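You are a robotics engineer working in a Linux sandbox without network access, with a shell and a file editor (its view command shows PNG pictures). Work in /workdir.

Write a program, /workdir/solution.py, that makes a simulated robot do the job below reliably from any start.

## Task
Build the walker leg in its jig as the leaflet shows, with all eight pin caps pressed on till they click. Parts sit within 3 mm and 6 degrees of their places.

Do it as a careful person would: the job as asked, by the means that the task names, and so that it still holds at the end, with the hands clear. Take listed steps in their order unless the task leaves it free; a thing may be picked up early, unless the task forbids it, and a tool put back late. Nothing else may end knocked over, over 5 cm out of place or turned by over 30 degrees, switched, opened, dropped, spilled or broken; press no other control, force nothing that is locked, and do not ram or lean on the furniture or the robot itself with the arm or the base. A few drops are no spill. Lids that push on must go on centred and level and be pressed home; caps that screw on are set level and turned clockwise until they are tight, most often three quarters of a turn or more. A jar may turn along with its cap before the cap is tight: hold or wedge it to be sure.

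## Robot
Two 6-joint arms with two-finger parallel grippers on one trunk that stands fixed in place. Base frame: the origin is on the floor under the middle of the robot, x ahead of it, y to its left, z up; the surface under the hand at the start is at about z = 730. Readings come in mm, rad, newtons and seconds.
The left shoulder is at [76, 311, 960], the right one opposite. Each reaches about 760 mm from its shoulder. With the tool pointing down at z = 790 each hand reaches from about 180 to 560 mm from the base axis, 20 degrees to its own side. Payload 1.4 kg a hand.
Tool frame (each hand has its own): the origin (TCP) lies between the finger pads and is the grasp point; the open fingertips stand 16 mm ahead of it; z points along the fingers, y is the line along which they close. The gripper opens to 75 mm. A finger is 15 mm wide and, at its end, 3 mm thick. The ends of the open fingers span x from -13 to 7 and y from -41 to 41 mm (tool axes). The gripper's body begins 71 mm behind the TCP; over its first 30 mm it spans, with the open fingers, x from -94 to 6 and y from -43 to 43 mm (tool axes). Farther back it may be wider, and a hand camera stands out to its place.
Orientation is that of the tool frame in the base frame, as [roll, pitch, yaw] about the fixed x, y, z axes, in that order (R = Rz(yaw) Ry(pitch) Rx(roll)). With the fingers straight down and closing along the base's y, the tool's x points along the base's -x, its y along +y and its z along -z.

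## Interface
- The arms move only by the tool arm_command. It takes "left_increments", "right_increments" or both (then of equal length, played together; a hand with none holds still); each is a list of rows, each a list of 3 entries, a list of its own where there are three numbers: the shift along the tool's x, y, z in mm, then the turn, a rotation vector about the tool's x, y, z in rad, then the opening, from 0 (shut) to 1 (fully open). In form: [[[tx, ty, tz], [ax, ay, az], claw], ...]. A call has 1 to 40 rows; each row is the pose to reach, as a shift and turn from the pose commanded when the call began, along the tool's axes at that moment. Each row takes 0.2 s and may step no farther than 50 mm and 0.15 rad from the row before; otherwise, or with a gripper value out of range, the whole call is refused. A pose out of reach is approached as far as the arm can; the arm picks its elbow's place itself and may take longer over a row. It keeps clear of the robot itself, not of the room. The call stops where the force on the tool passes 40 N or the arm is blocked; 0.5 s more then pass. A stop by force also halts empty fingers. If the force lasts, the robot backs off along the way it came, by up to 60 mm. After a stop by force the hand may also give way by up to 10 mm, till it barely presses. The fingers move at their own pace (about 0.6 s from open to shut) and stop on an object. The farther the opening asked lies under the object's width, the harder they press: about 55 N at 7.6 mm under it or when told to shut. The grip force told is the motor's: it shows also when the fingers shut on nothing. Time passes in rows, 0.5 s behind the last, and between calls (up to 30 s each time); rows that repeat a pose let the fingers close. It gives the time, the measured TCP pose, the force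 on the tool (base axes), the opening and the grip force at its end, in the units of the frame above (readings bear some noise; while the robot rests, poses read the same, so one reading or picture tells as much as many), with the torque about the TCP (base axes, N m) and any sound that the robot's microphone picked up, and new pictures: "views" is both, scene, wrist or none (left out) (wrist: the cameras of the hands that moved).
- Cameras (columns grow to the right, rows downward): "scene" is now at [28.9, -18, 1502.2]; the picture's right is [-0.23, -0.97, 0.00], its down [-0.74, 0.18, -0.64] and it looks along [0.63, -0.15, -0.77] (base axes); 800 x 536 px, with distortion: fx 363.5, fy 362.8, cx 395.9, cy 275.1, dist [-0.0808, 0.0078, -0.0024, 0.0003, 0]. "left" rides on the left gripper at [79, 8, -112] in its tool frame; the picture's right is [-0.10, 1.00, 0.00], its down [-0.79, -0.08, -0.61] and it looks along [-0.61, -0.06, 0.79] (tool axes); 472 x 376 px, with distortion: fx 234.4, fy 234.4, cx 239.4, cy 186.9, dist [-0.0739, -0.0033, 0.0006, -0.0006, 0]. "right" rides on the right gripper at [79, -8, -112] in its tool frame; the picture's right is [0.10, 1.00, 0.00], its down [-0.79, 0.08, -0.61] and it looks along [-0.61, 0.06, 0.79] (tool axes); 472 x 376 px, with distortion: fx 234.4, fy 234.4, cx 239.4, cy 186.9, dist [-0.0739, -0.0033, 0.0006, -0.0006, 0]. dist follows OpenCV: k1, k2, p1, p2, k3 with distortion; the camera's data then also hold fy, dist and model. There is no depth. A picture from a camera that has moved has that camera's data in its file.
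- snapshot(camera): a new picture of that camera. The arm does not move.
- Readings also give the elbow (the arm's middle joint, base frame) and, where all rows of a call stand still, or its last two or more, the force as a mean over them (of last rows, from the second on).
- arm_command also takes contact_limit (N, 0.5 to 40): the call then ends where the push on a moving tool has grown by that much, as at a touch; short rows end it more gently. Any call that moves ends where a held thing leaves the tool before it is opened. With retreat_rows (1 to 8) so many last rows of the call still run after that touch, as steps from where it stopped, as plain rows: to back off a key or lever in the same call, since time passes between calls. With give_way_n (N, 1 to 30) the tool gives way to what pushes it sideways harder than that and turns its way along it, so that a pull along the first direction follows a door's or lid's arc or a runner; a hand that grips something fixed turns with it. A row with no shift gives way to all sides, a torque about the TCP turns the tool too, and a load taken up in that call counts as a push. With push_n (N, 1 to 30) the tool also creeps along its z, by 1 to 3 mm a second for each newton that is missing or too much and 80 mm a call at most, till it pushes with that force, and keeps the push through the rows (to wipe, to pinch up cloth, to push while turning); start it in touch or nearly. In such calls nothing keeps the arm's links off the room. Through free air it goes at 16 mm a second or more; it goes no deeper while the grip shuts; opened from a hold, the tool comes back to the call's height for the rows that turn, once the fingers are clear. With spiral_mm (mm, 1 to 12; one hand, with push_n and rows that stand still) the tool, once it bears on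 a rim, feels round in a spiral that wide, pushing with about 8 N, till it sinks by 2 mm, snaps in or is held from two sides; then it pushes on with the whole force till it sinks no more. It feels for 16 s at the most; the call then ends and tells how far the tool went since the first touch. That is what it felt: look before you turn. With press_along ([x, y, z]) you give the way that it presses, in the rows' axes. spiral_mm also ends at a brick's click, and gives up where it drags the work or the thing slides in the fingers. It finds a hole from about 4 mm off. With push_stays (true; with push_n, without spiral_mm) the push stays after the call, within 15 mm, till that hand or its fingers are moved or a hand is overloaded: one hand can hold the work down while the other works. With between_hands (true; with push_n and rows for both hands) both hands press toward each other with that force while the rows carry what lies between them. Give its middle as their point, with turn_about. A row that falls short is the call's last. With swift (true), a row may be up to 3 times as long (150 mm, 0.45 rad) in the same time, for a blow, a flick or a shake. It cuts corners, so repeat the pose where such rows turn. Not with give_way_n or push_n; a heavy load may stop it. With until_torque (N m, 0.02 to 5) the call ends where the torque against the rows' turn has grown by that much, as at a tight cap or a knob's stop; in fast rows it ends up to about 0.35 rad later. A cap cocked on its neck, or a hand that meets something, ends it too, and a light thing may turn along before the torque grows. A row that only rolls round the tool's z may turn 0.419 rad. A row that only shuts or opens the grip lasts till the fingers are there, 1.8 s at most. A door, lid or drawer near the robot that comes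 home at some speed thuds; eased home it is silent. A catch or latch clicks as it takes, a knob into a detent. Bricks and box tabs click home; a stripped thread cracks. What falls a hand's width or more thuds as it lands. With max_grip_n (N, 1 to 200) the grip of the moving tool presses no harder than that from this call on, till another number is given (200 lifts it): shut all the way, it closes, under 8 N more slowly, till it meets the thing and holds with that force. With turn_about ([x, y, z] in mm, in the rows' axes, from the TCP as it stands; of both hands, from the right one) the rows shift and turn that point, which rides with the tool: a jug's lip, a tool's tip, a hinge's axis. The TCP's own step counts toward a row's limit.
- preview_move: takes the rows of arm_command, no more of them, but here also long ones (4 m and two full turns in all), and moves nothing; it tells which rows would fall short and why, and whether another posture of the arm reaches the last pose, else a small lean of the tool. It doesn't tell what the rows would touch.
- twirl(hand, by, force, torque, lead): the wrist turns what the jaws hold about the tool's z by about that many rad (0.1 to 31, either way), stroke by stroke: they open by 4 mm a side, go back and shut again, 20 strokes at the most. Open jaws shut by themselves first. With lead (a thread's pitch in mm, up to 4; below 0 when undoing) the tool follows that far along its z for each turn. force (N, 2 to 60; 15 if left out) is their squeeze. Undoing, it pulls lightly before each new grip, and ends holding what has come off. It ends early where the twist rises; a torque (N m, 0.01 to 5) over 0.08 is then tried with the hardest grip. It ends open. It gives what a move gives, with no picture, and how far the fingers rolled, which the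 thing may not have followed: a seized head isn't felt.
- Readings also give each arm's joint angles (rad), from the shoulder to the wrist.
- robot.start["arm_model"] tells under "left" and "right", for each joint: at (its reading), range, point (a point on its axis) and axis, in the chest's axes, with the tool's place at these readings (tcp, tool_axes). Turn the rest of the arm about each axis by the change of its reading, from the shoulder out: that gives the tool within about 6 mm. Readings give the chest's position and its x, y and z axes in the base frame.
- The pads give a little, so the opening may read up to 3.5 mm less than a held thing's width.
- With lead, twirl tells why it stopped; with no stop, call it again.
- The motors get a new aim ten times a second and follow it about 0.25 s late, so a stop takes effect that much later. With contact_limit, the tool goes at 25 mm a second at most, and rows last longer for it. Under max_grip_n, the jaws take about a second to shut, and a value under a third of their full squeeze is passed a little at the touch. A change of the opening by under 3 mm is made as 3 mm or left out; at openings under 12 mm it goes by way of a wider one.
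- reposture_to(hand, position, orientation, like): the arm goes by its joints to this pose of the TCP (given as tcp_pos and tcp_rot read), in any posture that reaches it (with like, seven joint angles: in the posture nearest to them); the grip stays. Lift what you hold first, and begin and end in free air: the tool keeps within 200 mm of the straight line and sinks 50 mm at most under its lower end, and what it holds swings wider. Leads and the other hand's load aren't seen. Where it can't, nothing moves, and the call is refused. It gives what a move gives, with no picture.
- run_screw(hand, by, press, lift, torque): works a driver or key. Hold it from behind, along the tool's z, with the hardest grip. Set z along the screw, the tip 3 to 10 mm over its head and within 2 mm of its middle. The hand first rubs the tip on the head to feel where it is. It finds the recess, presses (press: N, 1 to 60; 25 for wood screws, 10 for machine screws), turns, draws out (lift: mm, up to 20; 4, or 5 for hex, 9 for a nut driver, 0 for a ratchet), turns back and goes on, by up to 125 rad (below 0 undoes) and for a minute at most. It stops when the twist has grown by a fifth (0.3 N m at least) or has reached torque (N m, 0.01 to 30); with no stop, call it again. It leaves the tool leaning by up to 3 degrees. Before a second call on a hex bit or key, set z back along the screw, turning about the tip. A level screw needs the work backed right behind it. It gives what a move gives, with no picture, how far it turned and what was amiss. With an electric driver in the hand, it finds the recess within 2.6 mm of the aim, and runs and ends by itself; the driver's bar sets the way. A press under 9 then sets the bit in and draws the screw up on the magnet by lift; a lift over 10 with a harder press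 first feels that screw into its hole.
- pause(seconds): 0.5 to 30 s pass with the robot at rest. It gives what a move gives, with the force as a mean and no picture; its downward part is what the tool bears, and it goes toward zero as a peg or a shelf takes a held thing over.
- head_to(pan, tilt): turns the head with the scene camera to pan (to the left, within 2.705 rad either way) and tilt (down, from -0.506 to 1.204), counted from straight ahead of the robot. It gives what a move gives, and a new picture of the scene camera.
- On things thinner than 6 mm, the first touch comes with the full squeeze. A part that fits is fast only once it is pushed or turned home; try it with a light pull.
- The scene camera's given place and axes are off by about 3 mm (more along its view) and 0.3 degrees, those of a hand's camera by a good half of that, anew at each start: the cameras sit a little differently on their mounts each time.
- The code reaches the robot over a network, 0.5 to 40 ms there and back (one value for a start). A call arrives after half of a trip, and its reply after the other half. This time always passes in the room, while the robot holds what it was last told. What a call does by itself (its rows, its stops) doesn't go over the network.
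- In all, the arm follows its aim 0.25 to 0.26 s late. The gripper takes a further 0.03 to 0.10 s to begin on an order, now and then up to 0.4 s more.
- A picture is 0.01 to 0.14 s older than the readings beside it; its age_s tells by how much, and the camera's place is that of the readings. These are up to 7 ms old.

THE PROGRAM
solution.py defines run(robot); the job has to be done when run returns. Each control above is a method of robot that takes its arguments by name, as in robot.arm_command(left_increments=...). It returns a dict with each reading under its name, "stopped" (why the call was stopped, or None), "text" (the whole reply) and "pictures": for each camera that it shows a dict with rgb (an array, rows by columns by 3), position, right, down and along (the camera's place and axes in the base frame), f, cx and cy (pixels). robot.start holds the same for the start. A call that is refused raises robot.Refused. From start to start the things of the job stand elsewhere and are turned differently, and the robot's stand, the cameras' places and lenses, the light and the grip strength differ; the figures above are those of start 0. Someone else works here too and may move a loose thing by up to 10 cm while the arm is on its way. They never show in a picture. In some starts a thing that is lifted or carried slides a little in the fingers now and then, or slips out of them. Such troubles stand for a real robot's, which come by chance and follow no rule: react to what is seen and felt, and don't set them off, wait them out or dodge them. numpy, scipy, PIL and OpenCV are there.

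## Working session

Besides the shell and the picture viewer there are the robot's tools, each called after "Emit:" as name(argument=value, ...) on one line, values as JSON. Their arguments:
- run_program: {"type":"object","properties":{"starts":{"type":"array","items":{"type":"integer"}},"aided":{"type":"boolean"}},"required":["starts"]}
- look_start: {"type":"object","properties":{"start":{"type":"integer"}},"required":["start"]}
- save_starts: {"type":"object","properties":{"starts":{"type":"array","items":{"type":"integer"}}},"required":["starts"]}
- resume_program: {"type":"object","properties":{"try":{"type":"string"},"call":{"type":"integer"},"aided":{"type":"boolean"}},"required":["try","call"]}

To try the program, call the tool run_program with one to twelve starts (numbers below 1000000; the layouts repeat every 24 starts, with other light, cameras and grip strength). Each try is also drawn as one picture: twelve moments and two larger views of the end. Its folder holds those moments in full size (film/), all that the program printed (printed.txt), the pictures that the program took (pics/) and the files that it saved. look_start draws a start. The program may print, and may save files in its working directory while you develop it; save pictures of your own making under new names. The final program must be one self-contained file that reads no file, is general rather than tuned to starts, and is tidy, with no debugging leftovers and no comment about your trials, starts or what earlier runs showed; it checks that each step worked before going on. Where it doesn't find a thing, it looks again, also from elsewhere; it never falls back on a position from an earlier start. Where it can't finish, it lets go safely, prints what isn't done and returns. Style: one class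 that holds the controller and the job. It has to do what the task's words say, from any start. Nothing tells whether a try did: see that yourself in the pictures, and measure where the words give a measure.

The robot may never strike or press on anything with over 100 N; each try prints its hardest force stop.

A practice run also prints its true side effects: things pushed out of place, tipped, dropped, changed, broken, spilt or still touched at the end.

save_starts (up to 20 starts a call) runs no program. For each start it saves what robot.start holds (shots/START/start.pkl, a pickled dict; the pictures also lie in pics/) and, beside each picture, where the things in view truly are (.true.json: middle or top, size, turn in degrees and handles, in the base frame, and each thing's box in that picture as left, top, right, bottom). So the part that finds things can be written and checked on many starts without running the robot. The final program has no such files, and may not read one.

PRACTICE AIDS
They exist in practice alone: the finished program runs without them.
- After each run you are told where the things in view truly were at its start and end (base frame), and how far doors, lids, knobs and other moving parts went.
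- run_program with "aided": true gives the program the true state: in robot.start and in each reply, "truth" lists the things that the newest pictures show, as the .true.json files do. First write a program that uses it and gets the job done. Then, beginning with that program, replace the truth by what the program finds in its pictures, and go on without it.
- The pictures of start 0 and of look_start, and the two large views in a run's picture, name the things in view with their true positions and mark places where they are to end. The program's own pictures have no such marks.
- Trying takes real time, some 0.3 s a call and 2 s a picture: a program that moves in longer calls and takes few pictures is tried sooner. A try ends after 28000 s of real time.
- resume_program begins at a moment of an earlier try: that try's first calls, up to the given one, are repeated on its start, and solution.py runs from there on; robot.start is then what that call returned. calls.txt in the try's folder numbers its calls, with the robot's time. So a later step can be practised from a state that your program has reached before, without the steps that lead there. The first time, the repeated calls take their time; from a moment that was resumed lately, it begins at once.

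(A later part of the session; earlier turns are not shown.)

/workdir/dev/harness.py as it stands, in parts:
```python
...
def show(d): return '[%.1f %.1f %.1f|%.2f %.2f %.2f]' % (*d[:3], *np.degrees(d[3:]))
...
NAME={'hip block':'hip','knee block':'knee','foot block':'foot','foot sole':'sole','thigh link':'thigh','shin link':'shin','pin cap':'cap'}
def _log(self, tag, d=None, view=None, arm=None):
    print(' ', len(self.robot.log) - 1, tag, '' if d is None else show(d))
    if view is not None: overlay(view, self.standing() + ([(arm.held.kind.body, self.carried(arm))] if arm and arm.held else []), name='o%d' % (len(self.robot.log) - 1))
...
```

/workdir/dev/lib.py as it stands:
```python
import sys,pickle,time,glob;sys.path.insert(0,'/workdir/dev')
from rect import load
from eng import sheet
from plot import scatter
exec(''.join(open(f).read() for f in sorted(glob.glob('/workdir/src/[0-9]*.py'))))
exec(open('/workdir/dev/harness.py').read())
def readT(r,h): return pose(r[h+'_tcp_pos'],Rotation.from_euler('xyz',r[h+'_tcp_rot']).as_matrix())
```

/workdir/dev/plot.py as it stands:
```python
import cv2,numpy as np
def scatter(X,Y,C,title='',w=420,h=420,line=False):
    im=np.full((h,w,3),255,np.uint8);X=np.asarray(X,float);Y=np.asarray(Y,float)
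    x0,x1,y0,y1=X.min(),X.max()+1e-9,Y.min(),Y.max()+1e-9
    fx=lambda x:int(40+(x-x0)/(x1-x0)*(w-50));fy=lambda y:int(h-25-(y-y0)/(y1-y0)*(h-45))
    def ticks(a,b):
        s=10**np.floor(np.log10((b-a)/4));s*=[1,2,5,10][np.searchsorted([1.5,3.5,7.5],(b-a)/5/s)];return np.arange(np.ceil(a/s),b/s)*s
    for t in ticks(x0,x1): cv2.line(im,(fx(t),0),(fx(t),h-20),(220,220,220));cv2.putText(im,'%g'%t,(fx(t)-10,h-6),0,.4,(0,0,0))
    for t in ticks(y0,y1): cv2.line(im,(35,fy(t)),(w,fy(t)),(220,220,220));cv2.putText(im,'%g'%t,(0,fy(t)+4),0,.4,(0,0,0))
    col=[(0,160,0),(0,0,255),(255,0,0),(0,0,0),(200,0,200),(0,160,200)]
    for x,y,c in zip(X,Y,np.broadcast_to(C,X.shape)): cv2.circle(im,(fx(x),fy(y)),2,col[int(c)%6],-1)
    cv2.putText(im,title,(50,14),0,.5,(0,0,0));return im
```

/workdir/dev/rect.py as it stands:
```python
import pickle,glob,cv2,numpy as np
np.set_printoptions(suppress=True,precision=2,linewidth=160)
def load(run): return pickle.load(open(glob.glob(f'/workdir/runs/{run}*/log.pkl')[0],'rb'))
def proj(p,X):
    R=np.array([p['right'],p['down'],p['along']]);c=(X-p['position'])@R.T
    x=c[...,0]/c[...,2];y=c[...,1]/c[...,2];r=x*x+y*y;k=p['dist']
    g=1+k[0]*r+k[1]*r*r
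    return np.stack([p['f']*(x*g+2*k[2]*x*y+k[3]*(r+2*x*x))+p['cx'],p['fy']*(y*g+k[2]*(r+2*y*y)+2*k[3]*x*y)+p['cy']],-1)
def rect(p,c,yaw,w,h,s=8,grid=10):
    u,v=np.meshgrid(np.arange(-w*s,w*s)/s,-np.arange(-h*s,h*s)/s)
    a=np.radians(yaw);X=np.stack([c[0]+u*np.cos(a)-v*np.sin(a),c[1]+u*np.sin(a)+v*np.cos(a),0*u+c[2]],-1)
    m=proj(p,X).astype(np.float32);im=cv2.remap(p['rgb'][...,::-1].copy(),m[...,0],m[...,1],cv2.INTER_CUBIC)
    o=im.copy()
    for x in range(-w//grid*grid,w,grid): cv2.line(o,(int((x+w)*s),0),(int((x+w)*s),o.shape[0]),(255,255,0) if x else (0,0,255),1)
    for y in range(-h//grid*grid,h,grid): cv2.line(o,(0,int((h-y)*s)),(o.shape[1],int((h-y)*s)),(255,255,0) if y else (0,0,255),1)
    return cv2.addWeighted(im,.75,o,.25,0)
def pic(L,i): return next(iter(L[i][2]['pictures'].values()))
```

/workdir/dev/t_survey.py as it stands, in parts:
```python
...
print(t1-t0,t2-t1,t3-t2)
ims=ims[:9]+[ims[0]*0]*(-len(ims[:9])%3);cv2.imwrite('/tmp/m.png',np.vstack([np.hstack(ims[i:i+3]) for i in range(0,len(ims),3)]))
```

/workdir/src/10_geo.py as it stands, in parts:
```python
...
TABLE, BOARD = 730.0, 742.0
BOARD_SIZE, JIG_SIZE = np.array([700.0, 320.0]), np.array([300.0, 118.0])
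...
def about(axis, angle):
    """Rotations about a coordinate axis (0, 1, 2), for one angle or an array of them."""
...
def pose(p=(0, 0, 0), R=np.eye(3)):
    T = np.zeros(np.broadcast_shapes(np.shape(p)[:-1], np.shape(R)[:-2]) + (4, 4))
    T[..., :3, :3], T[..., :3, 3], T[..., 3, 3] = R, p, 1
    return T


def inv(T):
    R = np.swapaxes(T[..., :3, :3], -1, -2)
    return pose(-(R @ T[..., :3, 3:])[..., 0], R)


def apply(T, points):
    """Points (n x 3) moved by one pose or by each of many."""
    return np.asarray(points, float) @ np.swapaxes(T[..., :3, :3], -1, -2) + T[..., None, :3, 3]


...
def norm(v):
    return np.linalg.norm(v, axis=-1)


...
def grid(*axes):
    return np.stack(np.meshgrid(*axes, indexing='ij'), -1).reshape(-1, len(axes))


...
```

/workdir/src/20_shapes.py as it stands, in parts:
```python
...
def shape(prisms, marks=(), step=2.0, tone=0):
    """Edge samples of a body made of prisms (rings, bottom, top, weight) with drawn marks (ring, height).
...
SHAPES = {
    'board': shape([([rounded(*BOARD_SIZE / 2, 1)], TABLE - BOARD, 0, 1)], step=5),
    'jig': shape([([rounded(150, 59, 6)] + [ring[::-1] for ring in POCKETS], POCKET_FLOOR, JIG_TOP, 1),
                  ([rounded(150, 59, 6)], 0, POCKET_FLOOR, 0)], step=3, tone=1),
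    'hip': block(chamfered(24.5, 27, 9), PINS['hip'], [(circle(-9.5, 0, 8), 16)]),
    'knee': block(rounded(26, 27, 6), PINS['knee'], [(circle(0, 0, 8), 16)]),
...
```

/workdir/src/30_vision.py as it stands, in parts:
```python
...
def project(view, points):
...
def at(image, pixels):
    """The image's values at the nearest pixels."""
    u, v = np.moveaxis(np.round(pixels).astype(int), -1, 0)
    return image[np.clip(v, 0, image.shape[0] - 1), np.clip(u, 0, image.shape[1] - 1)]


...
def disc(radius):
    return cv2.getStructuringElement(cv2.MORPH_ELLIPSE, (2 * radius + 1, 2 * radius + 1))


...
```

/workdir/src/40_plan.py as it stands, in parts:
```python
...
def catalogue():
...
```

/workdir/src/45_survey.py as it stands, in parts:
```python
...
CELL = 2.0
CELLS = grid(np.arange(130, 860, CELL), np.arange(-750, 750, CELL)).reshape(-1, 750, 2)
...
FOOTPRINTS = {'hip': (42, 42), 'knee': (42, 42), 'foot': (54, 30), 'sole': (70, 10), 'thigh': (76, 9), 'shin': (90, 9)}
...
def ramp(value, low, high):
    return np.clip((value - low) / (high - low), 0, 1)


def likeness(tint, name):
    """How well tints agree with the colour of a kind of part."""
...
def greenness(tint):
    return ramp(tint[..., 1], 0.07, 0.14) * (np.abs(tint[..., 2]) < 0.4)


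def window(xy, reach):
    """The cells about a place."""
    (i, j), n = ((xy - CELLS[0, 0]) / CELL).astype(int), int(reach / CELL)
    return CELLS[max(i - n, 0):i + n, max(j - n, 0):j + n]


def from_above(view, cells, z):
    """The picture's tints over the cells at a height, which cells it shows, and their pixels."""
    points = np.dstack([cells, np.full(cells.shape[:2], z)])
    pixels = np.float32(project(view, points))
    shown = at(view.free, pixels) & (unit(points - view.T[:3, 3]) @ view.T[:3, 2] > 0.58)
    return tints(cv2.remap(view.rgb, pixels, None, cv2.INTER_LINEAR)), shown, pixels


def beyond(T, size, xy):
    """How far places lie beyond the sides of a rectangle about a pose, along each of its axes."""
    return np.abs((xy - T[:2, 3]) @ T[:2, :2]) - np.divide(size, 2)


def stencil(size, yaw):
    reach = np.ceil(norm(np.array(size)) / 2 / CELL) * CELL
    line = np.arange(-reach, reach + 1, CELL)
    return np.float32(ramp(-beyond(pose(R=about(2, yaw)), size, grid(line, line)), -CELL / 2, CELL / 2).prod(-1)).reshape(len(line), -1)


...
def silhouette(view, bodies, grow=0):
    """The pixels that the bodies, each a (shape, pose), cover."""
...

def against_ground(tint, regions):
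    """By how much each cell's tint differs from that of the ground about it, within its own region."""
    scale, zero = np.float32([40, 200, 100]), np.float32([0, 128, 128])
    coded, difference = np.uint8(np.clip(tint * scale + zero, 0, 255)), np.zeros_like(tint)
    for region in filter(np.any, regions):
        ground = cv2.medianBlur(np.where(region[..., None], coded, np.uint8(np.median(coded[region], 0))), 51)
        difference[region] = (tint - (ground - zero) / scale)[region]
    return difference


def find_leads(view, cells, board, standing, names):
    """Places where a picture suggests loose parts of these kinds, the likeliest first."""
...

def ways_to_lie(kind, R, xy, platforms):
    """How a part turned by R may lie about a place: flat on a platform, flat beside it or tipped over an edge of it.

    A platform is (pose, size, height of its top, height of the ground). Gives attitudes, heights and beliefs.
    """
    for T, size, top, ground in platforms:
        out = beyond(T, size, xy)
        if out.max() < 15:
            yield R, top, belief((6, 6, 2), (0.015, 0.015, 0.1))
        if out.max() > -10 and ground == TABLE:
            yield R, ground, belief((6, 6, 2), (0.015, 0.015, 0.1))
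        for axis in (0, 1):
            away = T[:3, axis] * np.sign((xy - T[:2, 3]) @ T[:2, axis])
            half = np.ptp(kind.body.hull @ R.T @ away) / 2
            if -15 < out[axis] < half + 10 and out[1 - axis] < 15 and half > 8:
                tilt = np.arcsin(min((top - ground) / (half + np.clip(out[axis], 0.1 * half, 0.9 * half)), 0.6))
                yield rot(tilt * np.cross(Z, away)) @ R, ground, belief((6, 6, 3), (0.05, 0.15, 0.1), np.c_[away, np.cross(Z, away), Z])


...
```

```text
  36 see [358. 398.] cost 0.3 jig 0 0.00 0 chi -1 [0.0 0.0 0.0|0.00 0.00 0.00]
  38 see [391. 244.] cost 0.2 jig 1 0.32 133 chi 7 [0.5 -1.1 0.2|-0.16 0.00 -0.00]
  41 cal right 1 0.65 473 chi 1 
  43 cal right 1 0.67 544 chi 7 
  45 cal right 1 0.80 526 chi 8 
  47 cal right 1 0.62 503 chi 8 
  49 cal right 1 0.76 385 chi 15 
  52 cal right 1 0.76 514 chi 1 
  54 cal right 1 0.63 433 chi 6 
  56 cal right 1 0.71 435 chi 2 
  58 see [352. -38.] cost 0.2 jig 1 0.83 395 chi 1 [-0.2 0.1 0.3|0.06 0.08 0.02]
  60 see [ 308. -196.] cost 0.2 jig 1 0.86 63 chi 4 [1.3 -0.2 0.3|0.01 -0.11 -0.07]
  62 see [ 478. -130.] cost 0.2 jig 1 0.56 142 chi 1 [-0.4 -0.1 -0.2|-0.02 0.05 -0.02]
  64 see [ 586. -268.] cost 0.2 jig 0 0.00 0 chi -1 [0.0 0.0 0.0|0.00 0.00 0.00]
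  66 see [533. -93.] cost 0.2 jig 1 0.79 174 chi 4 [-0.4 0.3 0.4|0.05 0.14 -0.01]
  68 see [ 616. -166.] cost 0.3 jig 0 0.00 0 chi -1 [0.0 0.0 0.0|0.00 0.00 0.00]
  70 see [555. -23.] cost 0.2 jig 1 0.80 203 chi 15 [-0.6 1.1 0.1|0.08 0.21 -0.05]
  72 see [644. -44.] cost 0.4 jig 1 0.78 63 chi 9 [0.2 -0.8 0.2|-0.10 -0.07 0.08]
.
.
.
.
.
.
.
.
.
.
.
.
.
.
.
.
.
.
.
.
.
.
.
.
.
.
.
.
.
.

start 20: the program ran to its end; ended at 117 s after 70 calls; force stops 0; side effects: none; picture: runs/018_start20/film.png
truly, at the start (base frame, mm): leg jig middle [492.0, -42.0, 751.0], turned -90.0 degrees; hip block middle [512.0, 178.0, 758.0], turned -17.0 degrees; knee block middle [617.0, 127.0, 758.0], turned -10.0 degrees; foot block middle [713.0, 274.0, 752.0], turned -12.0 degrees; foot sole middle [598.0, -84.0, 750.0], turned 22.0 degrees; thigh link middle [397.0, 225.0, 746.0], turned -28.0 degrees; thigh link middle [529.0, 253.0, 746.0], turned -172.0 degrees; shin link middle [353.0, 110.0, 737.0], turned 84.0 degrees; shin link middle [386.0, -41.0, 746.0], turned 85.0 degrees; pin cap middle [462.0, -386.0, 748.0], turned -179.0 degrees; pin cap middle [472.0, -281.0, 748.0], turned -35.0 degrees; pin cap middle [370.0, -406.0, 736.0], turned -29.0 degrees; pin cap middle [626.0, -177.0, 748.0], turned 122.0 degrees; pin cap middle [608.0, -225.0, 748.0], turned 12.0 degrees; pin cap middle [371.0, -192.0, 748.0], turned 125.0 degrees; pin cap middle [472.0, -214.0, 748.0], turned 136.0 degrees
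truly, at the end (base frame, mm): leg jig middle [492.0, -42.0, 751.0], turned -90.0 degrees; hip block middle [512.0, 178.0, 758.0], turned -17.0 degrees; knee block middle [617.0, 127.0, 758.0], turned -10.0 degrees; foot block middle [713.0, 274.0, 752.0], turned -12.0 degrees; foot sole middle [598.0, -84.0, 750.0], turned 22.0 degrees; thigh link middle [397.0, 225.0, 746.0], turned -28.0 degrees; thigh link middle [529.0, 253.0, 746.0], turned -172.0 degrees; shin link middle [353.0, 110.0, 737.0], turned 84.0 degrees; shin link middle [386.0, -41.0, 746.0], turned 85.0 degrees; pin cap middle [462.0, -386.0, 748.0], turned -179.0 degrees; pin cap middle [472.0, -281.0, 748.0], turned -35.0 degrees; pin cap middle [668.0, -310.0, 748.0], turned -4.0 degrees; pin cap middle [626.0, -177.0, 748.0], turned 122.0 degrees; pin cap middle [608.0, -225.0, 748.0], turned 12.0 degrees; pin cap middle [371.0, -192.0, 748.0], turned 125.0 degrees; pin cap middle [472.0, -214.0, 748.0], turned 136.0 degrees
  5 cal left 1 0.52 502 chi 5 
  7 cal left 1 0.84 581 chi 4 
  9 cal left 1 0.67 523 chi 3 
  11 cal left 1 0.53 534 chi 11 
  13 cal left 1 0.71 504 chi 2 
  16 cal left 1 0.47 415 chi 1 
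  18 cal left 1 0.76 511 chi 2 
  20 cal left 1 0.61 431 chi 1 
  22 see [617. 127.] cost 0.3 jig 1 0.49 79 chi 3 [1.1 -0.9 0.4|-0.14 0.06 0.04]
  24 see [713. 274.] cost 0.4 jig 0 0.00 0 chi -1 [0.0 0.0 0.0|0.00 0.00 0.00]
  26 see [529. 253.] cost 0.2 jig 0 0.00 0 chi -1 [0.0 0.0 0.0|0.00 0.00 0.00]
  28 see [514. 186.] cost 0.1 jig 1 0.62 42 chi 3 [0.1 -0.7 0.2|-0.14 0.04 0.04]
  30 see [397. 225.] cost 0.2 jig 1 0.60 47 chi 2 [-0.2 -0.4 0.2|-0.11 -0.00 -0.03]
  32 see [353. 110.] cost 0.2 jig 1 0.74 228 chi 2 [-0.2 -0.4 0.2|-0.04 -0.15 -0.04]
  35 cal right 1 0.49 474 chi 1 
  37 cal right 1 0.61 463 chi 4 
  39 cal right 1 0.53 488 chi 7 
  41 cal right 1 0.47 526 chi 10 
  43 cal right 1 0.55 537 chi 3 
  46 cal right 1 0.50 460 chi 1 
  48 cal right 1 0.62 443 chi 1 
  50 cal right 1 0.71 467 chi 3 
  52 see [386. -41.] cost 0.2 jig 1 0.71 484 chi 12 [1.6 -0.4 -0.2|0.01 -0.18 -0.09]
  54 see [ 368. -184.] cost 0.2 jig 1 0.85 181 chi 1 [-0.1 0.1 0.0|0.08 -0.00 -0.02]
  56 see [ 362. -390.] cost 0.3 jig 0 0.00 0 chi -1 [0.0 0.0 0.0|0.00 0.00 0.00]
  58 see [ 468. -206.] cost 0.2 jig 1 0.75 338 chi 0 [-0.3 -0.1 -0.1|-0.01 -0.01 -0.01]
  60 see [ 468. -274.] cost 0.1 jig 1 0.67 232 chi 2 [-0.0 -0.4 0.0|0.00 0.01 -0.02]
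  62 see [ 460. -376.] cost 0.1 jig 1 0.64 67 chi 0 [0.1 -0.0 0.1|-0.00 -0.01 -0.03]
  64 see [ 602. -218.] cost 0.4 jig 0 0.40 28 chi -1 [0.0 0.0 0.0|0.00 0.00 0.00]
  66 see [ 662. -302.] cost 0.4 jig 0 0.00 0 chi -1 [0.0 0.0 0.0|0.00 0.00 0.00]
  68 see [ 620. -170.] cost 0.2 jig 1 0.37 103 chi 2 [-0.2 0.5 -0.1|0.07 0.06 -0.04]
  70 see [598. -84.] cost 0.2 jig 1 0.61 206 chi 6 [-0.3 0.6 -0.4|0.07 0.05 0.02]
.
.
.
.
.
.
.
.
.
.
.
.
.
.
.
.
.
.
.
.
.
.
.
.
.
.
.
.
.
.

start 21: the program ran to its end; ended at 107 s after 65 calls; force stops 0; side effects: none; picture: runs/018_start21/film.png
truly, at the start (base frame, mm): leg jig middle [442.0, 8.0, 751.0], turned -90.0 degrees; hip block middle [605.0, 212.0, 758.0], turned 31.0 degrees; knee block middle [631.0, 344.0, 758.0], turned -68.0 degrees; foot block middle [584.0, 119.0, 758.0], turned -86.0 degrees; foot sole middle [581.0, -132.0, 750.0], turned -152.0 degrees; thigh link middle [417.0, 341.0, 746.0], turned 109.0 degrees; thigh link middle [478.0, 226.0, 746.0], turned -74.0 degrees; shin link middle [308.0, 262.0, 737.0], turned -91.0 degrees; shin link middle [648.0, -76.0, 742.0], turned -101.0 degrees; pin cap middle [542.0, -310.0, 748.0], turned 56.0 degrees; pin cap middle [608.0, -207.0, 748.0], turned -116.0 degrees; pin cap middle [530.0, -75.0, 748.0], turned 48.0 degrees; pin cap middle [444.0, -360.0, 736.0], turned -95.0 degrees; pin cap middle [559.0, -274.0, 748.0], turned 41.0 degrees; pin cap middle [525.0, -17.0, 748.0], turned 141.0 degrees; pin cap middle [578.0, -317.0, 748.0], turned 66.0 degrees
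truly, at the end (base frame, mm): leg jig middle [442.0, 8.0, 751.0], turned -90.0 degrees; hip block middle [605.0, 212.0, 758.0], turned 31.0 degrees; knee block middle [631.0, 344.0, 758.0], turned -68.0 degrees; foot block middle [584.0, 119.0, 758.0], turned -86.0 degrees; foot sole middle [581.0, -132.0, 750.0], turned -152.0 degrees; thigh link middle [417.0, 341.0, 746.0], turned 109.0 degrees; thigh link middle [478.0, 226.0, 746.0], turned -74.0 degrees; shin link middle [308.0, 262.0, 737.0], turned -91.0 degrees; shin link middle [648.0, -76.0, 742.0], turned -101.0 degrees; pin cap middle [608.0, -207.0, 748.0], turned -116.0 degrees; pin cap middle [530.0, -75.0, 748.0], turned 48.0 degrees; pin cap middle [444.0, -360.0, 736.0], turned -95.0 degrees; pin cap middle [525.0, -17.0, 748.0], turned 141.0 degrees; pin cap middle [449.0, -301.0, 748.0], turned 78.0 degrees; green project board middle [480.0, 10.0, 736.0], turned -90.0 degrees; walker leg leaflet middle [804.0, -10.0, 863.0], turned -92.0 degrees
  5 cal left 1 0.57 667 chi 1 
  7 cal left 1 0.64 575 chi 4 
  9 cal left 1 0.59 611 chi 5 
  11 cal left 1 0.69 526 chi 3 
  13 cal left 1 0.75 487 chi 2 
  15 cal left 1 0.78 510 chi 3 
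  17 cal left 1 0.62 430 chi 2 
  19 cal left 1 0.54 490 chi 3 
  21 see [584. 119.] cost 0.3 jig 1 0.57 139 chi 2 [-0.1 -0.6 -0.1|-0.05 0.12 0.04]
  23 see [604. 208.] cost 0.1 jig 0 0.79 31 chi -1 [0.0 0.0 0.0|0.00 0.00 0.00]
  25 see [631. 344.] cost 0.1 jig 0 0.00 0 chi -1 [0.0 0.0 0.0|0.00 0.00 0.00]
  27 see [478. 226.] cost 0.2 jig 1 0.69 47 chi 1 [0.1 -0.3 -0.1|-0.05 0.02 0.01]
  29 see [417. 341.] cost 0.2 jig 0 0.00 0 chi -1 [0.0 0.0 0.0|0.00 0.00 0.00]
  31 see [308. 262.] cost 0.2 jig 1 0.66 153 chi 2 [1.0 0.4 0.5|-0.02 -0.09 0.07]
  34 cal right 1 0.46 612 chi 4 
  36 cal right 1 0.57 587 chi 2 
  38 cal right 1 0.50 623 chi 8 
  40 cal right 1 0.63 532 chi 4 
  43 cal right 1 0.51 564 chi 7 
  45 cal right 1 0.75 690 chi 6 
  47 cal right 1 0.77 509 chi 2 
  49 cal right 1 0.57 478 chi 5 
  51 see [ 262. -218.] cost 0.3 jig 1 0.59 127 chi 7 [2.7 -0.7 1.8|0.18 -0.07 -0.06]
  53 see [ 432. -346.] cost 0.2 jig 0 0.00 0 chi -1 [0.0 0.0 0.0|0.00 0.00 0.00]
  55 see [ 536. -308.] cost 0.2 jig 0 0.00 0 chi -1 [0.0 0.0 0.0|0.00 0.00 0.00]
  57 see [ 602. -206.] cost 0.3 jig 0 0.30 18 chi -1 [0.0 0.0 0.0|0.00 0.00 0.00]
  59 see [ 581. -132.] cost 0.1 jig 1 0.65 126 chi 1 [-0.2 0.1 0.2|0.02 0.04 -0.02]
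  61 see [530. -75.] cost 0.1 jig 1 0.60 228 chi 2 [0.2 -0.1 0.6|-0.05 0.02 0.00]
  63 see [648. -76.] cost 0.3 jig 1 0.79 70 chi 1 [-0.3 -0.1 0.2|0.03 0.05 0.02]
  65 see [525. -17.] cost 0.1 jig 1 0.58 289 chi 2 [-0.2 0.3 0.1|0.06 0.02 -0.07]
.
.
.
.
.
.
.
.
.
.
.
.
.
.
.
.
.
.
.
.
.
.
.
.
.
.
.
.
.
.

start 22: the program ran to its end; ended at 121 s after 70 calls; force stops 0; side effects: none; picture: runs/018_start22/film.png
truly, at the start (base frame, mm): leg jig middle [256.0, -134.0, 751.0], turned 93.0 degrees; hip block middle [500.0, 227.0, 754.0], turned -152.0 degrees; knee block middle [516.0, 60.0, 758.0], turned -62.0 degrees; foot block middle [487.0, -100.0, 758.0], turned 52.0 degrees; foot sole middle [483.0, -340.0, 750.0], turned 5.0 degrees; thigh link middle [279.0, 73.0, 746.0], turned -17.0 degrees; thigh link middle [377.0, -123.0, 746.0], turned 102.0 degrees; shin link middle [407.0, 89.0, 746.0], turned 67.0 degrees; shin link middle [426.0, -465.0, 746.0], turned 174.0 degrees; pin cap middle [354.0, -510.0, 736.0], turned 158.0 degrees; pin cap middle [525.0, -360.0, 748.0], turned -26.0 degrees; pin cap middle [478.0, -223.0, 748.0], turned 59.0 degrees; pin cap middle [576.0, -206.0, 737.0], turned -116.0 degrees; pin cap middle [517.0, -325.0, 748.0], turned 0.0 degrees; pin cap middle [392.0, -365.0, 748.0], turned -121.0 degrees; pin cap middle [486.0, -268.0, 748.0], turned 164.0 degrees
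truly, at the end (base frame, mm): leg jig middle [256.0, -134.0, 751.0], turned 93.0 degrees; hip block middle [500.0, 227.0, 754.0], turned -152.0 degrees; knee block middle [516.0, 60.0, 758.0], turned -62.0 degrees; foot block middle [487.0, -100.0, 758.0], turned 52.0 degrees; foot sole middle [483.0, -340.0, 750.0], turned 5.0 degrees; thigh link middle [279.0, 73.0, 746.0], turned -17.0 degrees; thigh link middle [377.0, -123.0, 746.0], turned 102.0 degrees; shin link middle [407.0, 89.0, 746.0], turned 67.0 degrees; pin cap middle [354.0, -510.0, 736.0], turned 158.0 degrees; pin cap middle [525.0, -360.0, 748.0], turned -26.0 degrees; pin cap middle [478.0, -223.0, 748.0], turned 59.0 degrees; pin cap middle [576.0, -206.0, 737.0], turned -116.0 degrees; pin cap middle [517.0, -325.0, 748.0], turned 0.0 degrees; pin cap middle [392.0, -365.0, 748.0], turned -121.0 degrees; pin cap middle [428.0, -207.0, 748.0], turned -154.0 degrees; pin cap middle [356.0, -228.0, 748.0], turned 13.0 degrees
  5 cal left 1 0.44 684 chi 9 
  7 cal left 1 0.55 436 chi 2 
  9 cal left 1 0.68 689 chi 2 
  11 cal left 1 0.52 694 chi 8 
  14 cal left 1 0.53 457 chi 6 
  16 cal left 1 0.54 550 chi 2 
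  18 cal left 1 0.46 499 chi 1 
  20 cal left 1 0.60 566 chi 3 
  22 see [516.  60.] cost 0.3 jig 0 0.00 0 chi -1 [0.0 0.0 0.0|0.00 0.00 0.00]
  24 see [512. 232.] cost 0.2 jig 0 0.00 0 chi -1 [0.0 0.0 0.0|0.00 0.00 0.00]
  26 see [407.  89.] cost 0.2 jig 0 0.00 0 chi -1 [0.0 0.0 0.0|0.00 0.00 0.00]
  28 see [279.  73.] cost 0.2 jig 1 0.68 102 chi 1 [0.8 -0.2 0.1|-0.02 -0.03 0.01]
  31 cal right 1 0.35 686 chi 0 
  33 cal right 1 0.39 571 chi 2 
  35 cal right 1 0.48 546 chi 1 
  37 cal right 1 0.40 532 chi 2 
  39 cal right 1 0.44 458 chi 2 
  42 cal right 1 0.42 479 chi 6 
  44 cal right 1 0.43 499 chi 1 
  46 cal right 1 0.53 488 chi 2 
  48 see [ 188. -496.] cost 1.7 jig 0 0.00 0 chi -1 [0.0 0.0 0.0|0.00 0.00 0.00]
  50 see [ 354. -510.] cost 0.1 jig 0 0.00 0 chi -1 [0.0 0.0 0.0|0.00 0.00 0.00]
  52 see [ 426. -465.] cost 0.1 jig 0 0.00 0 chi -1 [0.0 0.0 0.0|0.00 0.00 0.00]
  54 see [ 392. -365.] cost 0.2 jig 0 0.00 0 chi -1 [0.0 0.0 0.0|0.00 0.00 0.00]
  56 see [ 492. -370.] cost 0.2 jig 0 0.00 0 chi -1 [0.0 0.0 0.0|0.00 0.00 0.00]
  58 see [ 356. -222.] cost 0.2 jig 1 0.49 240 chi 1 [-0.2 0.0 -0.3|0.05 -0.06 -0.00]
  60 see [ 517. -325.] cost 0.2 jig 0 0.00 0 chi -1 [0.0 0.0 0.0|0.00 0.00 0.00]
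  62 see [ 486. -268.] cost 0.1 jig 0 0.72 14 chi -1 [0.0 0.0 0.0|0.00 0.00 0.00]
  64 see [ 476. -216.] cost 0.1 jig 1 0.57 74 chi 2 [-0.6 -0.2 0.4|-0.06 0.05 0.01]
  66 see [ 576. -206.] cost 0.3 jig 0 0.00 0 chi -1 [0.0 0.0 0.0|0.00 0.00 0.00]
  68 see [ 377. -123.] cost 0.2 jig 1 0.59 238 chi 1 [-0.3 0.1 0.2|-0.03 -0.06 0.02]
  70 see [ 487. -100.] cost 0.2 jig 1 0.65 95 chi 7 [0.2 -0.1 0.2|-0.17 0.01 -0.02]
.
.
.
.
.
.
.
.
.
.
.
.
.
.
.
.
.
.
.
.
.
.
.
.
.
.
.
.
.
.
```

```bash
cd /workdir
python3 - <<'E'
s=open('/workdir/dev/harness.py').read()
s=s.replace("    print(' ', len(self.robot.log) - 1, tag, '' if d is None else show(d))","    with open('dbg.txt', 'a') as f: print(len(self.robot.log) - 1, tag, '' if d is None else show(d), file=f)")
open('/workdir/dev/harness.py','w').write(s)
import pickle,glob,collections
c=collections.defaultdict(set)
for f in sorted(glob.glob('/workdir/runs/018*/data.pkl')):
    for d in pickle.load(open(f,'rb')):
        for t in d['truth'] or []:
            if t['name'] not in('leg jig','hip block','knee block','foot block','foot sole','thigh link','shin link','pin cap'): c[t['name']].add((f.split('/')[3][9:],*t['centre'],*t['size'],t['yaw'],t['tilt']))
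for k,v in c.items(): print(k,len(v),sorted(v)[:12 if 'leg leaf' in k or 'board' in k else 2])
E
ls -la --time-style=full-iso runs/018*/data.pkl | awk '{print $7}' | tr '\n' ' '
```

```text
23:44:52.564042821 23:44:09.424041001 23:44:14.396041211 23:44:54.432042900 23:43:27.152039218 23:43:13.360038637 23:43:31.248039391 23:44:54.456042901 23:44:17.372041337 23:44:07.928040938 23:45:00.584043159 23:43:22.336039015 
```

```bash
cd /workdir && cat > dev/ds.py <<'E'
exec(open('/workdir/dev/lib.py').read())
K=catalogue()
def dataset(n,run='018'):
    D=pickle.load(open(f'/workdir/runs/{run}_start{n}/data.pkl','rb')); tr={}
    for d in D:
        v=d['view']=Record(**d['view']); v.image=v.rgb.astype(np.float32); v.maps=None
        for t in d['truth'] or []: tr.setdefault((t['name'],round(t['centre'][0]/8),round(t['centre'][1]/8)),t)
    T=[]
    for t in tr.values():
        if t['name'] in NAME and not any(u.name==NAME[t['name']] and norm(u.c-t['centre'])<6 for u in T): T.append(Record(name=NAME[t['name']],c=np.array(t['centre']),yaw=t['yaw'],tilt=t['tilt'],z=t['foot_top_z'][0]))
    j=[t for t in tr.values() if t['name']=='leg jig'][0]; Jt=pose([*j['centre'][:2],742],about(2,np.radians(j['yaw'])))
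    off=D[0]['jig']@inv(Jt)
    for t in T: t.c=apply(off,[t.c])[0]
    return D,T
STARTS=[0,2,3,6,7,8,9,12,17,20,21,22]
E
cat > dev/t_head.py <<'E'
exec(open('/workdir/dev/ds.py').read())
ims=[]
for n in STARTS:
    D,T=dataset(n); v=D[0]['view']; B,J=D[0]['board'],D[0]['jig']
    H=[h for h in find_leads(v,CELLS,B,[(SHAPES['jig'],J)],list(K)) if beyond(J,JIG_SIZE,h.xy).max()>0]; out=[]
    for name in K:
        P=np.array([t.c for t in T if t.name==name]).reshape(-1,3); r=14 if name=='cap' else 25
        hs=[h for h in H if h.name==name]; ok=[len(P) and norm(P[:,:2]-h.xy).min()<r for h in hs]
        miss=sum(not any(norm(p[:2]-h.xy)<r for h in hs) for p in P)
        out.append(name[:2]+':'+''.join(('%d' if o else '(%d)')%min(9,h.score*10) for h,o in zip(hs,ok))+' MISS'*miss)
    print(n,len(T),' '.join(out))
    g=grid(np.arange(780,160,-2.),np.arange(560,-560,-2.),[749]); im=cv2.remap(v.rgb,project(v,g).reshape(310,-1,2).astype(np.float32),None,cv2.INTER_CUBIC)[...,::-1].copy()
    cv2.putText(im,str(n),(4,18),0,.6,(0,255,255),2)
    for h in H: cv2.putText(im,{'sole':'o'}.get(h.name,h.name[0])+'%d'%min(9,h.score*10),(int((560-h.xy[1])/2),int((780-h.xy[0])/2)),0,.35,(255,0,255),1)
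    ims.append(im)
cv2.imwrite('/tmp/m.png',np.vstack([np.hstack(ims[i:i+3]) for i in range(0,len(ims),3)]))
E
time python3 dev/t_head.py
```

```text
0 15 hi:8(6) kn:9(3)(2)(2) fo:7(3)(3)(1) so:9(8)(8)(7)(6) ca:9(9)999999(9)(7)(6)(5)(3)(3)(3)(3) th:99(5)(5)(5) sh:99(6)(6)(5)
2 15 hi:(7)(5) MISS kn:8(3)(3)(3)(2) fo:8(4)(3) so:8(7)(6)(6)(5) ca:(9)9999(9)9(9)9(9)(6)(6)(6)(5)(5)(5) MISS th:99(6)(6)(5) sh:97(6)(6)(4)
3 15 hi:9(5) kn:8(3)(3)(2)(1) fo:8(4)(3)(1)(1) so:8(7)(7)(7)(6) ca:999(9)9999(9)(7)(6)(6)(6)(4)(3)(3) th:99(6)(5)(5) sh:99(6)(6)(6)
6 15 hi:(6)(6) MISS kn:8(3)(3)(2)(2) fo:83(3)(1) so:9(7)(7)(7)(7) ca:999999(9)9(8)(6)(6)(5)(5)(4)(4)(4) th:99(6)(6)(5) sh:99(6)(6)(6)
7 15 hi:4 kn:8(3)(2)(1) fo:83(3)(2) so:(8)(8)(7)(7)(7) MISS ca:9999999(9)(8)(6)(4)(4)(3)(3)(3)(3) th:99(6)(6)(6) sh:97(6)(6)(5)
8 15 hi:8(4) kn:9(3)(3)(3)(3) fo:85(3)(2)(1) so:(8)(8)(8)(8)(7) MISS ca:999(9)(9)9(7)7(7)(7)(7)7(5)(5)(5)(5) MISS th:99(5)(5)(5) sh:99(6)(6)(6)
9 15 hi:(7) MISS kn:9(3)(2)(2)(1) fo:85(3)(1) so:(7)(7)(7)(6)(6) MISS ca:9999999(8)(7)(4)(3)(3)(3)(3)(3)(2) th:99(5)(5)(5) sh:99(6)6(6)
12 15 hi:8(7) kn:8(3)(3)(3) fo:63(2)(1)(1) so:7(7)(7)(7)(7) ca:9999(9)(9)9(9)97(6)(5)(5)(5)(4)(4) th:99(6)(5)(5) sh:966(6)4
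17 15 hi:(7)(6) MISS kn:8(3)(2)(2)(2) fo:84(3)(2)(1) so:8(7)(6)(5)(5) ca:(9)9(9)9999(9)(9)(9)(8)(7)6(6)(5)(4) MISS th:996(5)(5) sh:96(6)(6)(4)
20 15 hi:9(6) kn:6(3)(3)(2)(1) fo:83(3)(2)(1) so:(7)7(6)(6)(6) ca:(9)999(9)999(7)(7)(5)(4)(3)(3)(3)(2) MISS th:99(6)(5)(5) sh:77(5)(5)(4)
21 15 hi:9(5) kn:8(3)(3)(2)(1) fo:84(3) so:8(8)(7)(6)(6) ca:(9)9(9)9(9)9998(6)(6)(5)(4)(3)(3) MISS th:99(5)(5)(5) sh:99(6)(6)(6)
22 16 hi:(4) MISS kn:8(3)(3)(2)(1) fo:74(3)(1)(1) so:8(8)(7)(7)(6) ca:(9)99(9)(9)999(9)(9)(7)(7)(7)(7)(4)(4) MISS MISS MISS th:99(6)(5)(5) sh:98(6)(6)5
real	0m27.797s
user	0m29.674s
sys	0m0.911s
```

View /tmp/m.png

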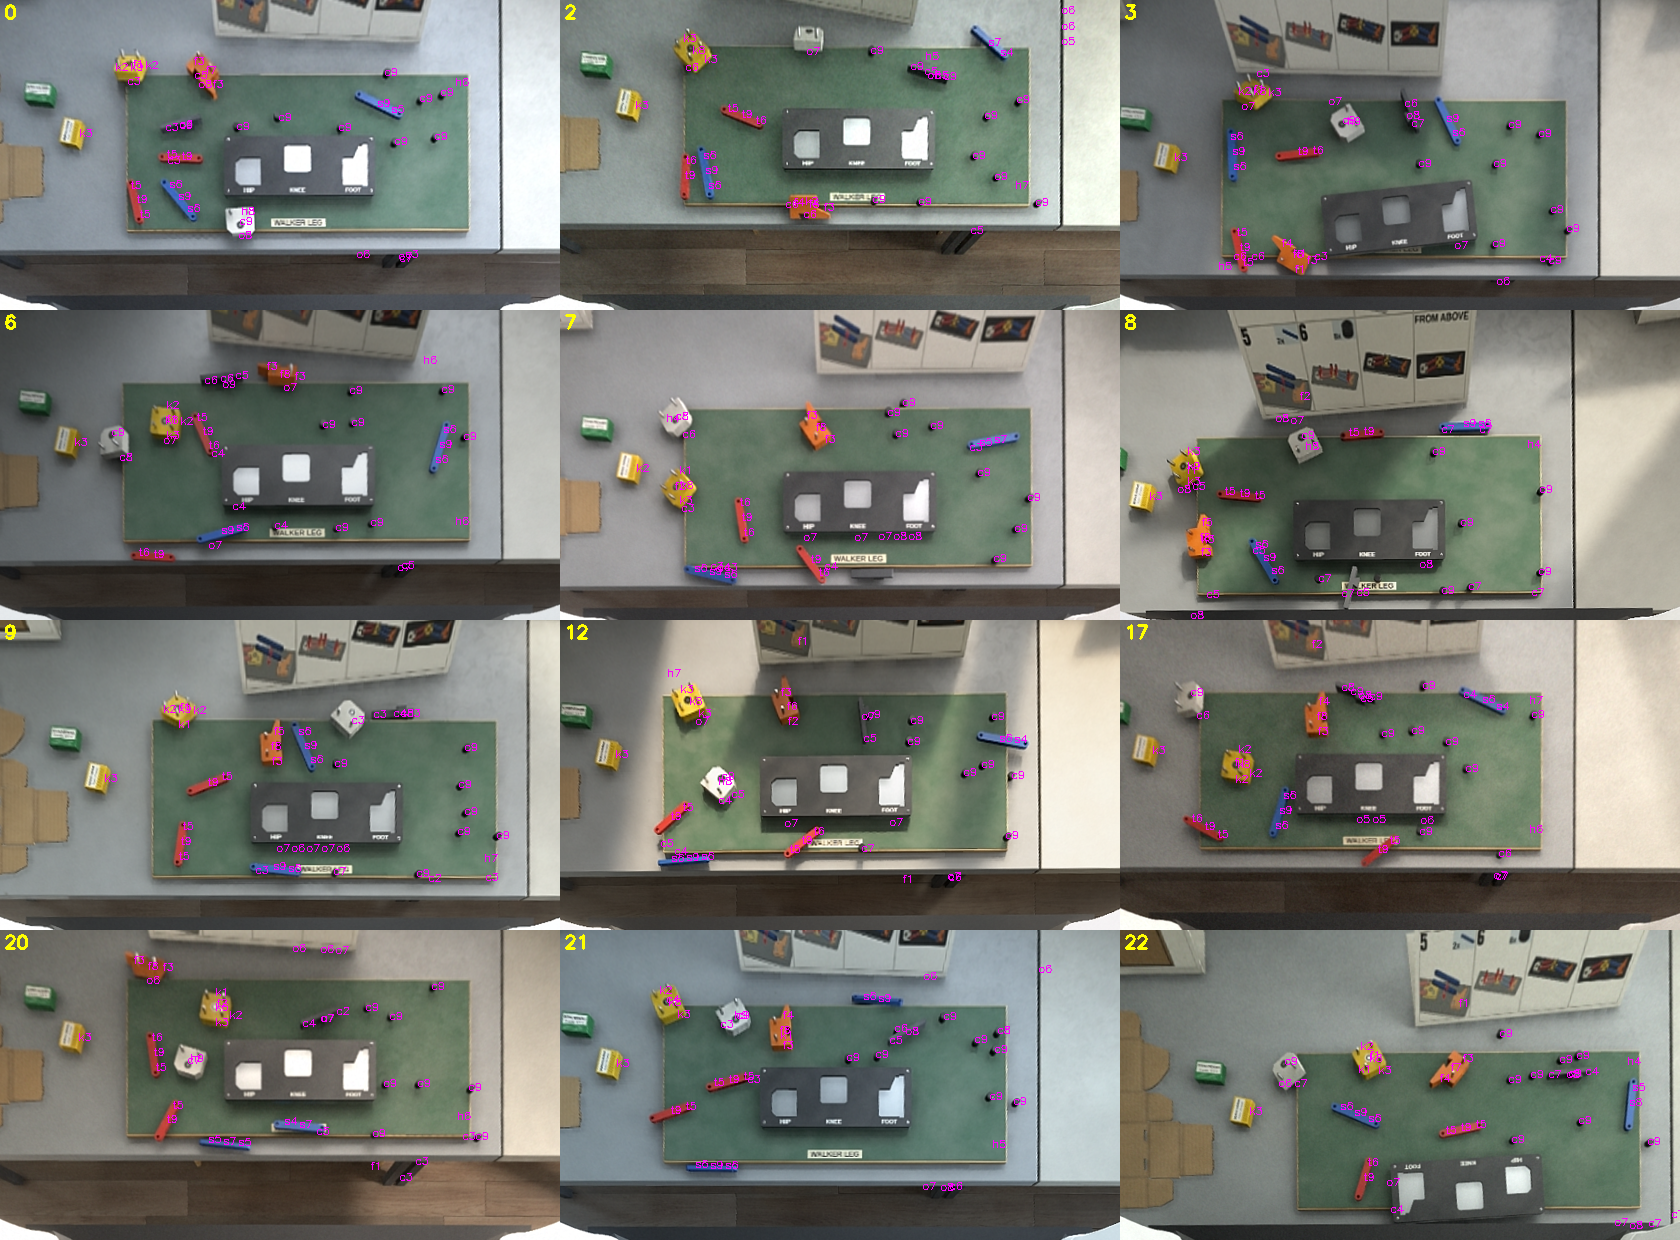

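```bash
cd /workdir && python3 - <<'E'
p='/workdir/src/45_survey.py'; s=open(p).read()
a=s.index("def window("); b=s.index("def from_above")
s=s[:a]+'''def window(board, xy, reach):
    """Cells about a place, in rows along the board's sides."""
    u, v = (np.arange(-r, r + 1, CELL) for r in np.broadcast_to(reach, 2))
    return (xy + grid(u, v) @ board[:2, :2].T).reshape(len(u), len(v), 2)


'''+s[b:]
a=s.index("def against_ground("); b=s.index("def ways_to_lie")
s=s[:a]+'''def oddness(tint, shown):
    """How much each cell differs both from its row and from its column, as the long edges of board and table do not."""
    differences = []
    for axis in (0, 1):
        padded = np.pad(np.where(shown[..., None], tint, np.inf), [(48, 48) if i == axis else (0, 0) for i in range(3)], constant_values=np.inf)
        line = np.sort([np.take(padded, k + np.arange(tint.shape[axis]), axis) for k in range(0, 97, 6)], 0)
        ground = np.take_along_axis(line, np.isfinite(line).sum(0)[None] // 2 % 17, 0)[0]
        differences.append(norm((tint - ground) * [1, 3, 1]))
    return ramp(np.minimum(*differences), 0.06, 0.22) * shown


def find_leads(view, cells, board, standing, names):
    """Places where a picture suggests loose parts of these kinds, the likeliest first."""
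    tint, shown, pixels = from_above(view, cells, BOARD + 7)
    tint = cv2.GaussianBlur(tint, (0, 0), 0.6)
    shown &= ~at(silhouette(view, standing, 2), pixels)
    green = np.float32(greenness(tint) * shown * ramp(tint[..., 1], 0.45, 0.35)) + 1e-4
    lighter = tint[..., 0] - cv2.GaussianBlur(green * tint[..., 0], (0, 0), 20) / cv2.GaussianBlur(green, (0, 0), 20)
    grey = oddness(tint, shown) * (1 - greenness(tint)) if {'hip', 'sole'} & set(names) else 0
    shade = {'hip': grey * ramp(lighter, 0, 0.3), 'sole': grey * ramp(lighter, 0.6, 0.3)}
    leads = []
    for name in names:
        if name == 'cap':
            light = cv2.GaussianBlur(tint[..., 0], (0, 0), 1.2)
            ring = np.sort([np.roll(light, np.round(7.5 * about(2, a)[:2, 0]).astype(int), (0, 1)) for a in np.arange(12) * np.pi / 6], 0)
            score = (np.minimum(ring[1] - light, 0.7) * 1.4 + 0.1 * (ring[6] - light)) * likeness(cv2.blur(tint, (5, 5)), name)
            score *= ramp(cv2.blur(lighter, (3, 3)), 0.3, -0.1)
        else:
            match, size = np.float32(likeness(tint, name) * shade.get(name, 1) * shown), FOOTPRINTS[name]
            score = np.full(match.shape, -1.0)
            for yaw in np.arange(0, np.pi, np.pi / (4 if size[1] > 20 else 14)):
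                core, near, far = (stencil(np.add(size, grow), yaw) for grow in (0, 26, 44))
                core, near, far = ((cv2.filter2D(match, -1, k, borderType=cv2.BORDER_CONSTANT), k.sum()) for k in (core, near, far))
                score = np.maximum(score, core[0] / core[1] - 1.5 * (far[0] - near[0]) / (far[1] - near[1]))
        score = score * shown * ramp(beyond(board, BOARD_SIZE, cells).max(-1), 140, 40)
        peaks = score * (score >= cv2.dilate(score, disc(5)))
        for _ in range(14 if name == 'cap' else 4):
            i = np.unravel_index(peaks.argmax(), peaks.shape)
            if peaks[i] > 0.15:
                leads.append(Record(name=name, xy=cells[i], score=peaks[i]))
            peaks[norm(cells - cells[i]) < (13 if name == 'cap' else 24)] = 0
    return sorted(leads, key=lambda lead: -lead.score)


'''+s[b:]
open(p,'w').write(s)
p='/workdir/dev/t_head.py'; s=open(p).read()
s=s.replace("find_leads(v,CELLS,B,","find_leads(v,window(B,B[:2,3],BOARD_SIZE/2+130),B,").replace("r=14 if","r=19 if")
open(p,'w').write(s)
E
time python3 dev/t_head.py
```

```text
0 15 hi:8(2)(1)(1) kn:9(3) fo:7 so:9(7)(6)(5) ca:9(9)999999(7)(6)(4)(3)(3)(3) th:99 sh:99
2 15 hi:8(2)(1)(1) kn:8(3)(2) fo:9 so:8(8)(5)(4) ca:99999(9)99(9)(8)(6)(6)(6)(5) th:99 sh:97
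3 15 hi:8(3)(2)(2) kn:9(3)(1) fo:8(1) so:7(5)(5)(5) ca:999(9)9999(7)(7)(6)(6)(5)(3) th:99 sh:99
6 15 hi:8(4)(2) kn:8(2) fo:8(1) so:8(7)(6)(3) ca:999999(9)8(8)(6)(5)(4)(4)(4) th:99 sh:99
7 15 hi:6(4)(4)(1) kn:8(2) fo:8(2) so:(7)(7)(5)4 ca:9999999(9)(7)(6)(4)(4)(3)(3) th:99 sh:97
8 15 hi:8(4)(3)(2) kn:9(3)(3) fo:8(1)(1) so:(6)(5)(5)(5) MISS ca:999(9)(9)9(9)8(7)7(7)(6)(5)(5) MISS th:99 sh:99
9 15 hi:9(2)(2) kn:9(2) fo:8(1) so:9(4)(4)(4) ca:9999999(8)(7)(3)(3)(3)(2)(2) th:99 sh:99
12 15 hi:9(4)(2)(2) kn:8(3) fo:6 so:(6)(5)(5)(4) MISS ca:9999(9)9(9)(9)97(6)(5)(5)(4) th:99 sh:96
17 15 hi:7(3)(1) kn:8(3) fo:8(1)(1) so:9(6)(6)(5) ca:9(9)99999(9)(9)(9)(8)(6)6(6) th:99 sh:96
20 15 hi:9(2) kn:6(3) fo:8(2)(1) so:9(4)(4)(4) ca:9999(9)999(7)(5)(4)(3)(3)(2) th:99 sh:77
21 15 hi:9(2)(1)(1) kn:8(3)(1) fo:8 so:9(7)(6)(3) ca:99(9)99998(6)(5)(5)(3)(3)(2) th:99(1) sh:99
22 16 hi:4(2)(2) kn:8(2) fo:8 so:9(5)(4)(3) ca:99(9)99999(9)(9)(7)(7)(6)(6) MISS th:99 sh:98
real	0m17.068s
user	0m19.019s
sys	0m1.106s
```

```bash
cd /workdir && cat > dev/t_sole.py <<'E'
exec(open('/workdir/dev/ds.py').read())
ims=[]
for n in (7,8,12):
    D,T=dataset(n); v=D[0]['view']; B,J=D[0]['board'],D[0]['jig']; B=pose(B[:3,3],about(2,np.pi))
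    cells=window(B,B[:2,3],(230,430)); tint,shown,px=from_above(v,cells,749); tint=cv2.GaussianBlur(tint,(0,0),.6); shown&=~at(silhouette(v,[(SHAPES['jig'],J)],2),px)
    green = np.float32(greenness(tint) * shown * ramp(tint[..., 1], 0.45, 0.35)) + 1e-4
    lighter = tint[..., 0] - cv2.GaussianBlur(green * tint[..., 0], (0, 0), 20) / cv2.GaussianBlur(green, (0, 0), 20)
    o=oddness(tint,shown); g=lambda a:np.repeat(np.uint8(np.clip(a,0,1)*255)[...,None],3,2)
    m=o*(1-greenness(tint))*ramp(lighter,.6,.3)*likeness(tint,'sole')
    ims.append(np.hstack([cv2.remap(v.rgb,px,None,1)[...,::-1],g(o),g(tint[...,1]*3+.2),g(m)]))
cv2.imwrite('/tmp/m.png',np.vstack(ims))
E
python3 dev/t_sole.py
```

```text
(no output)
```

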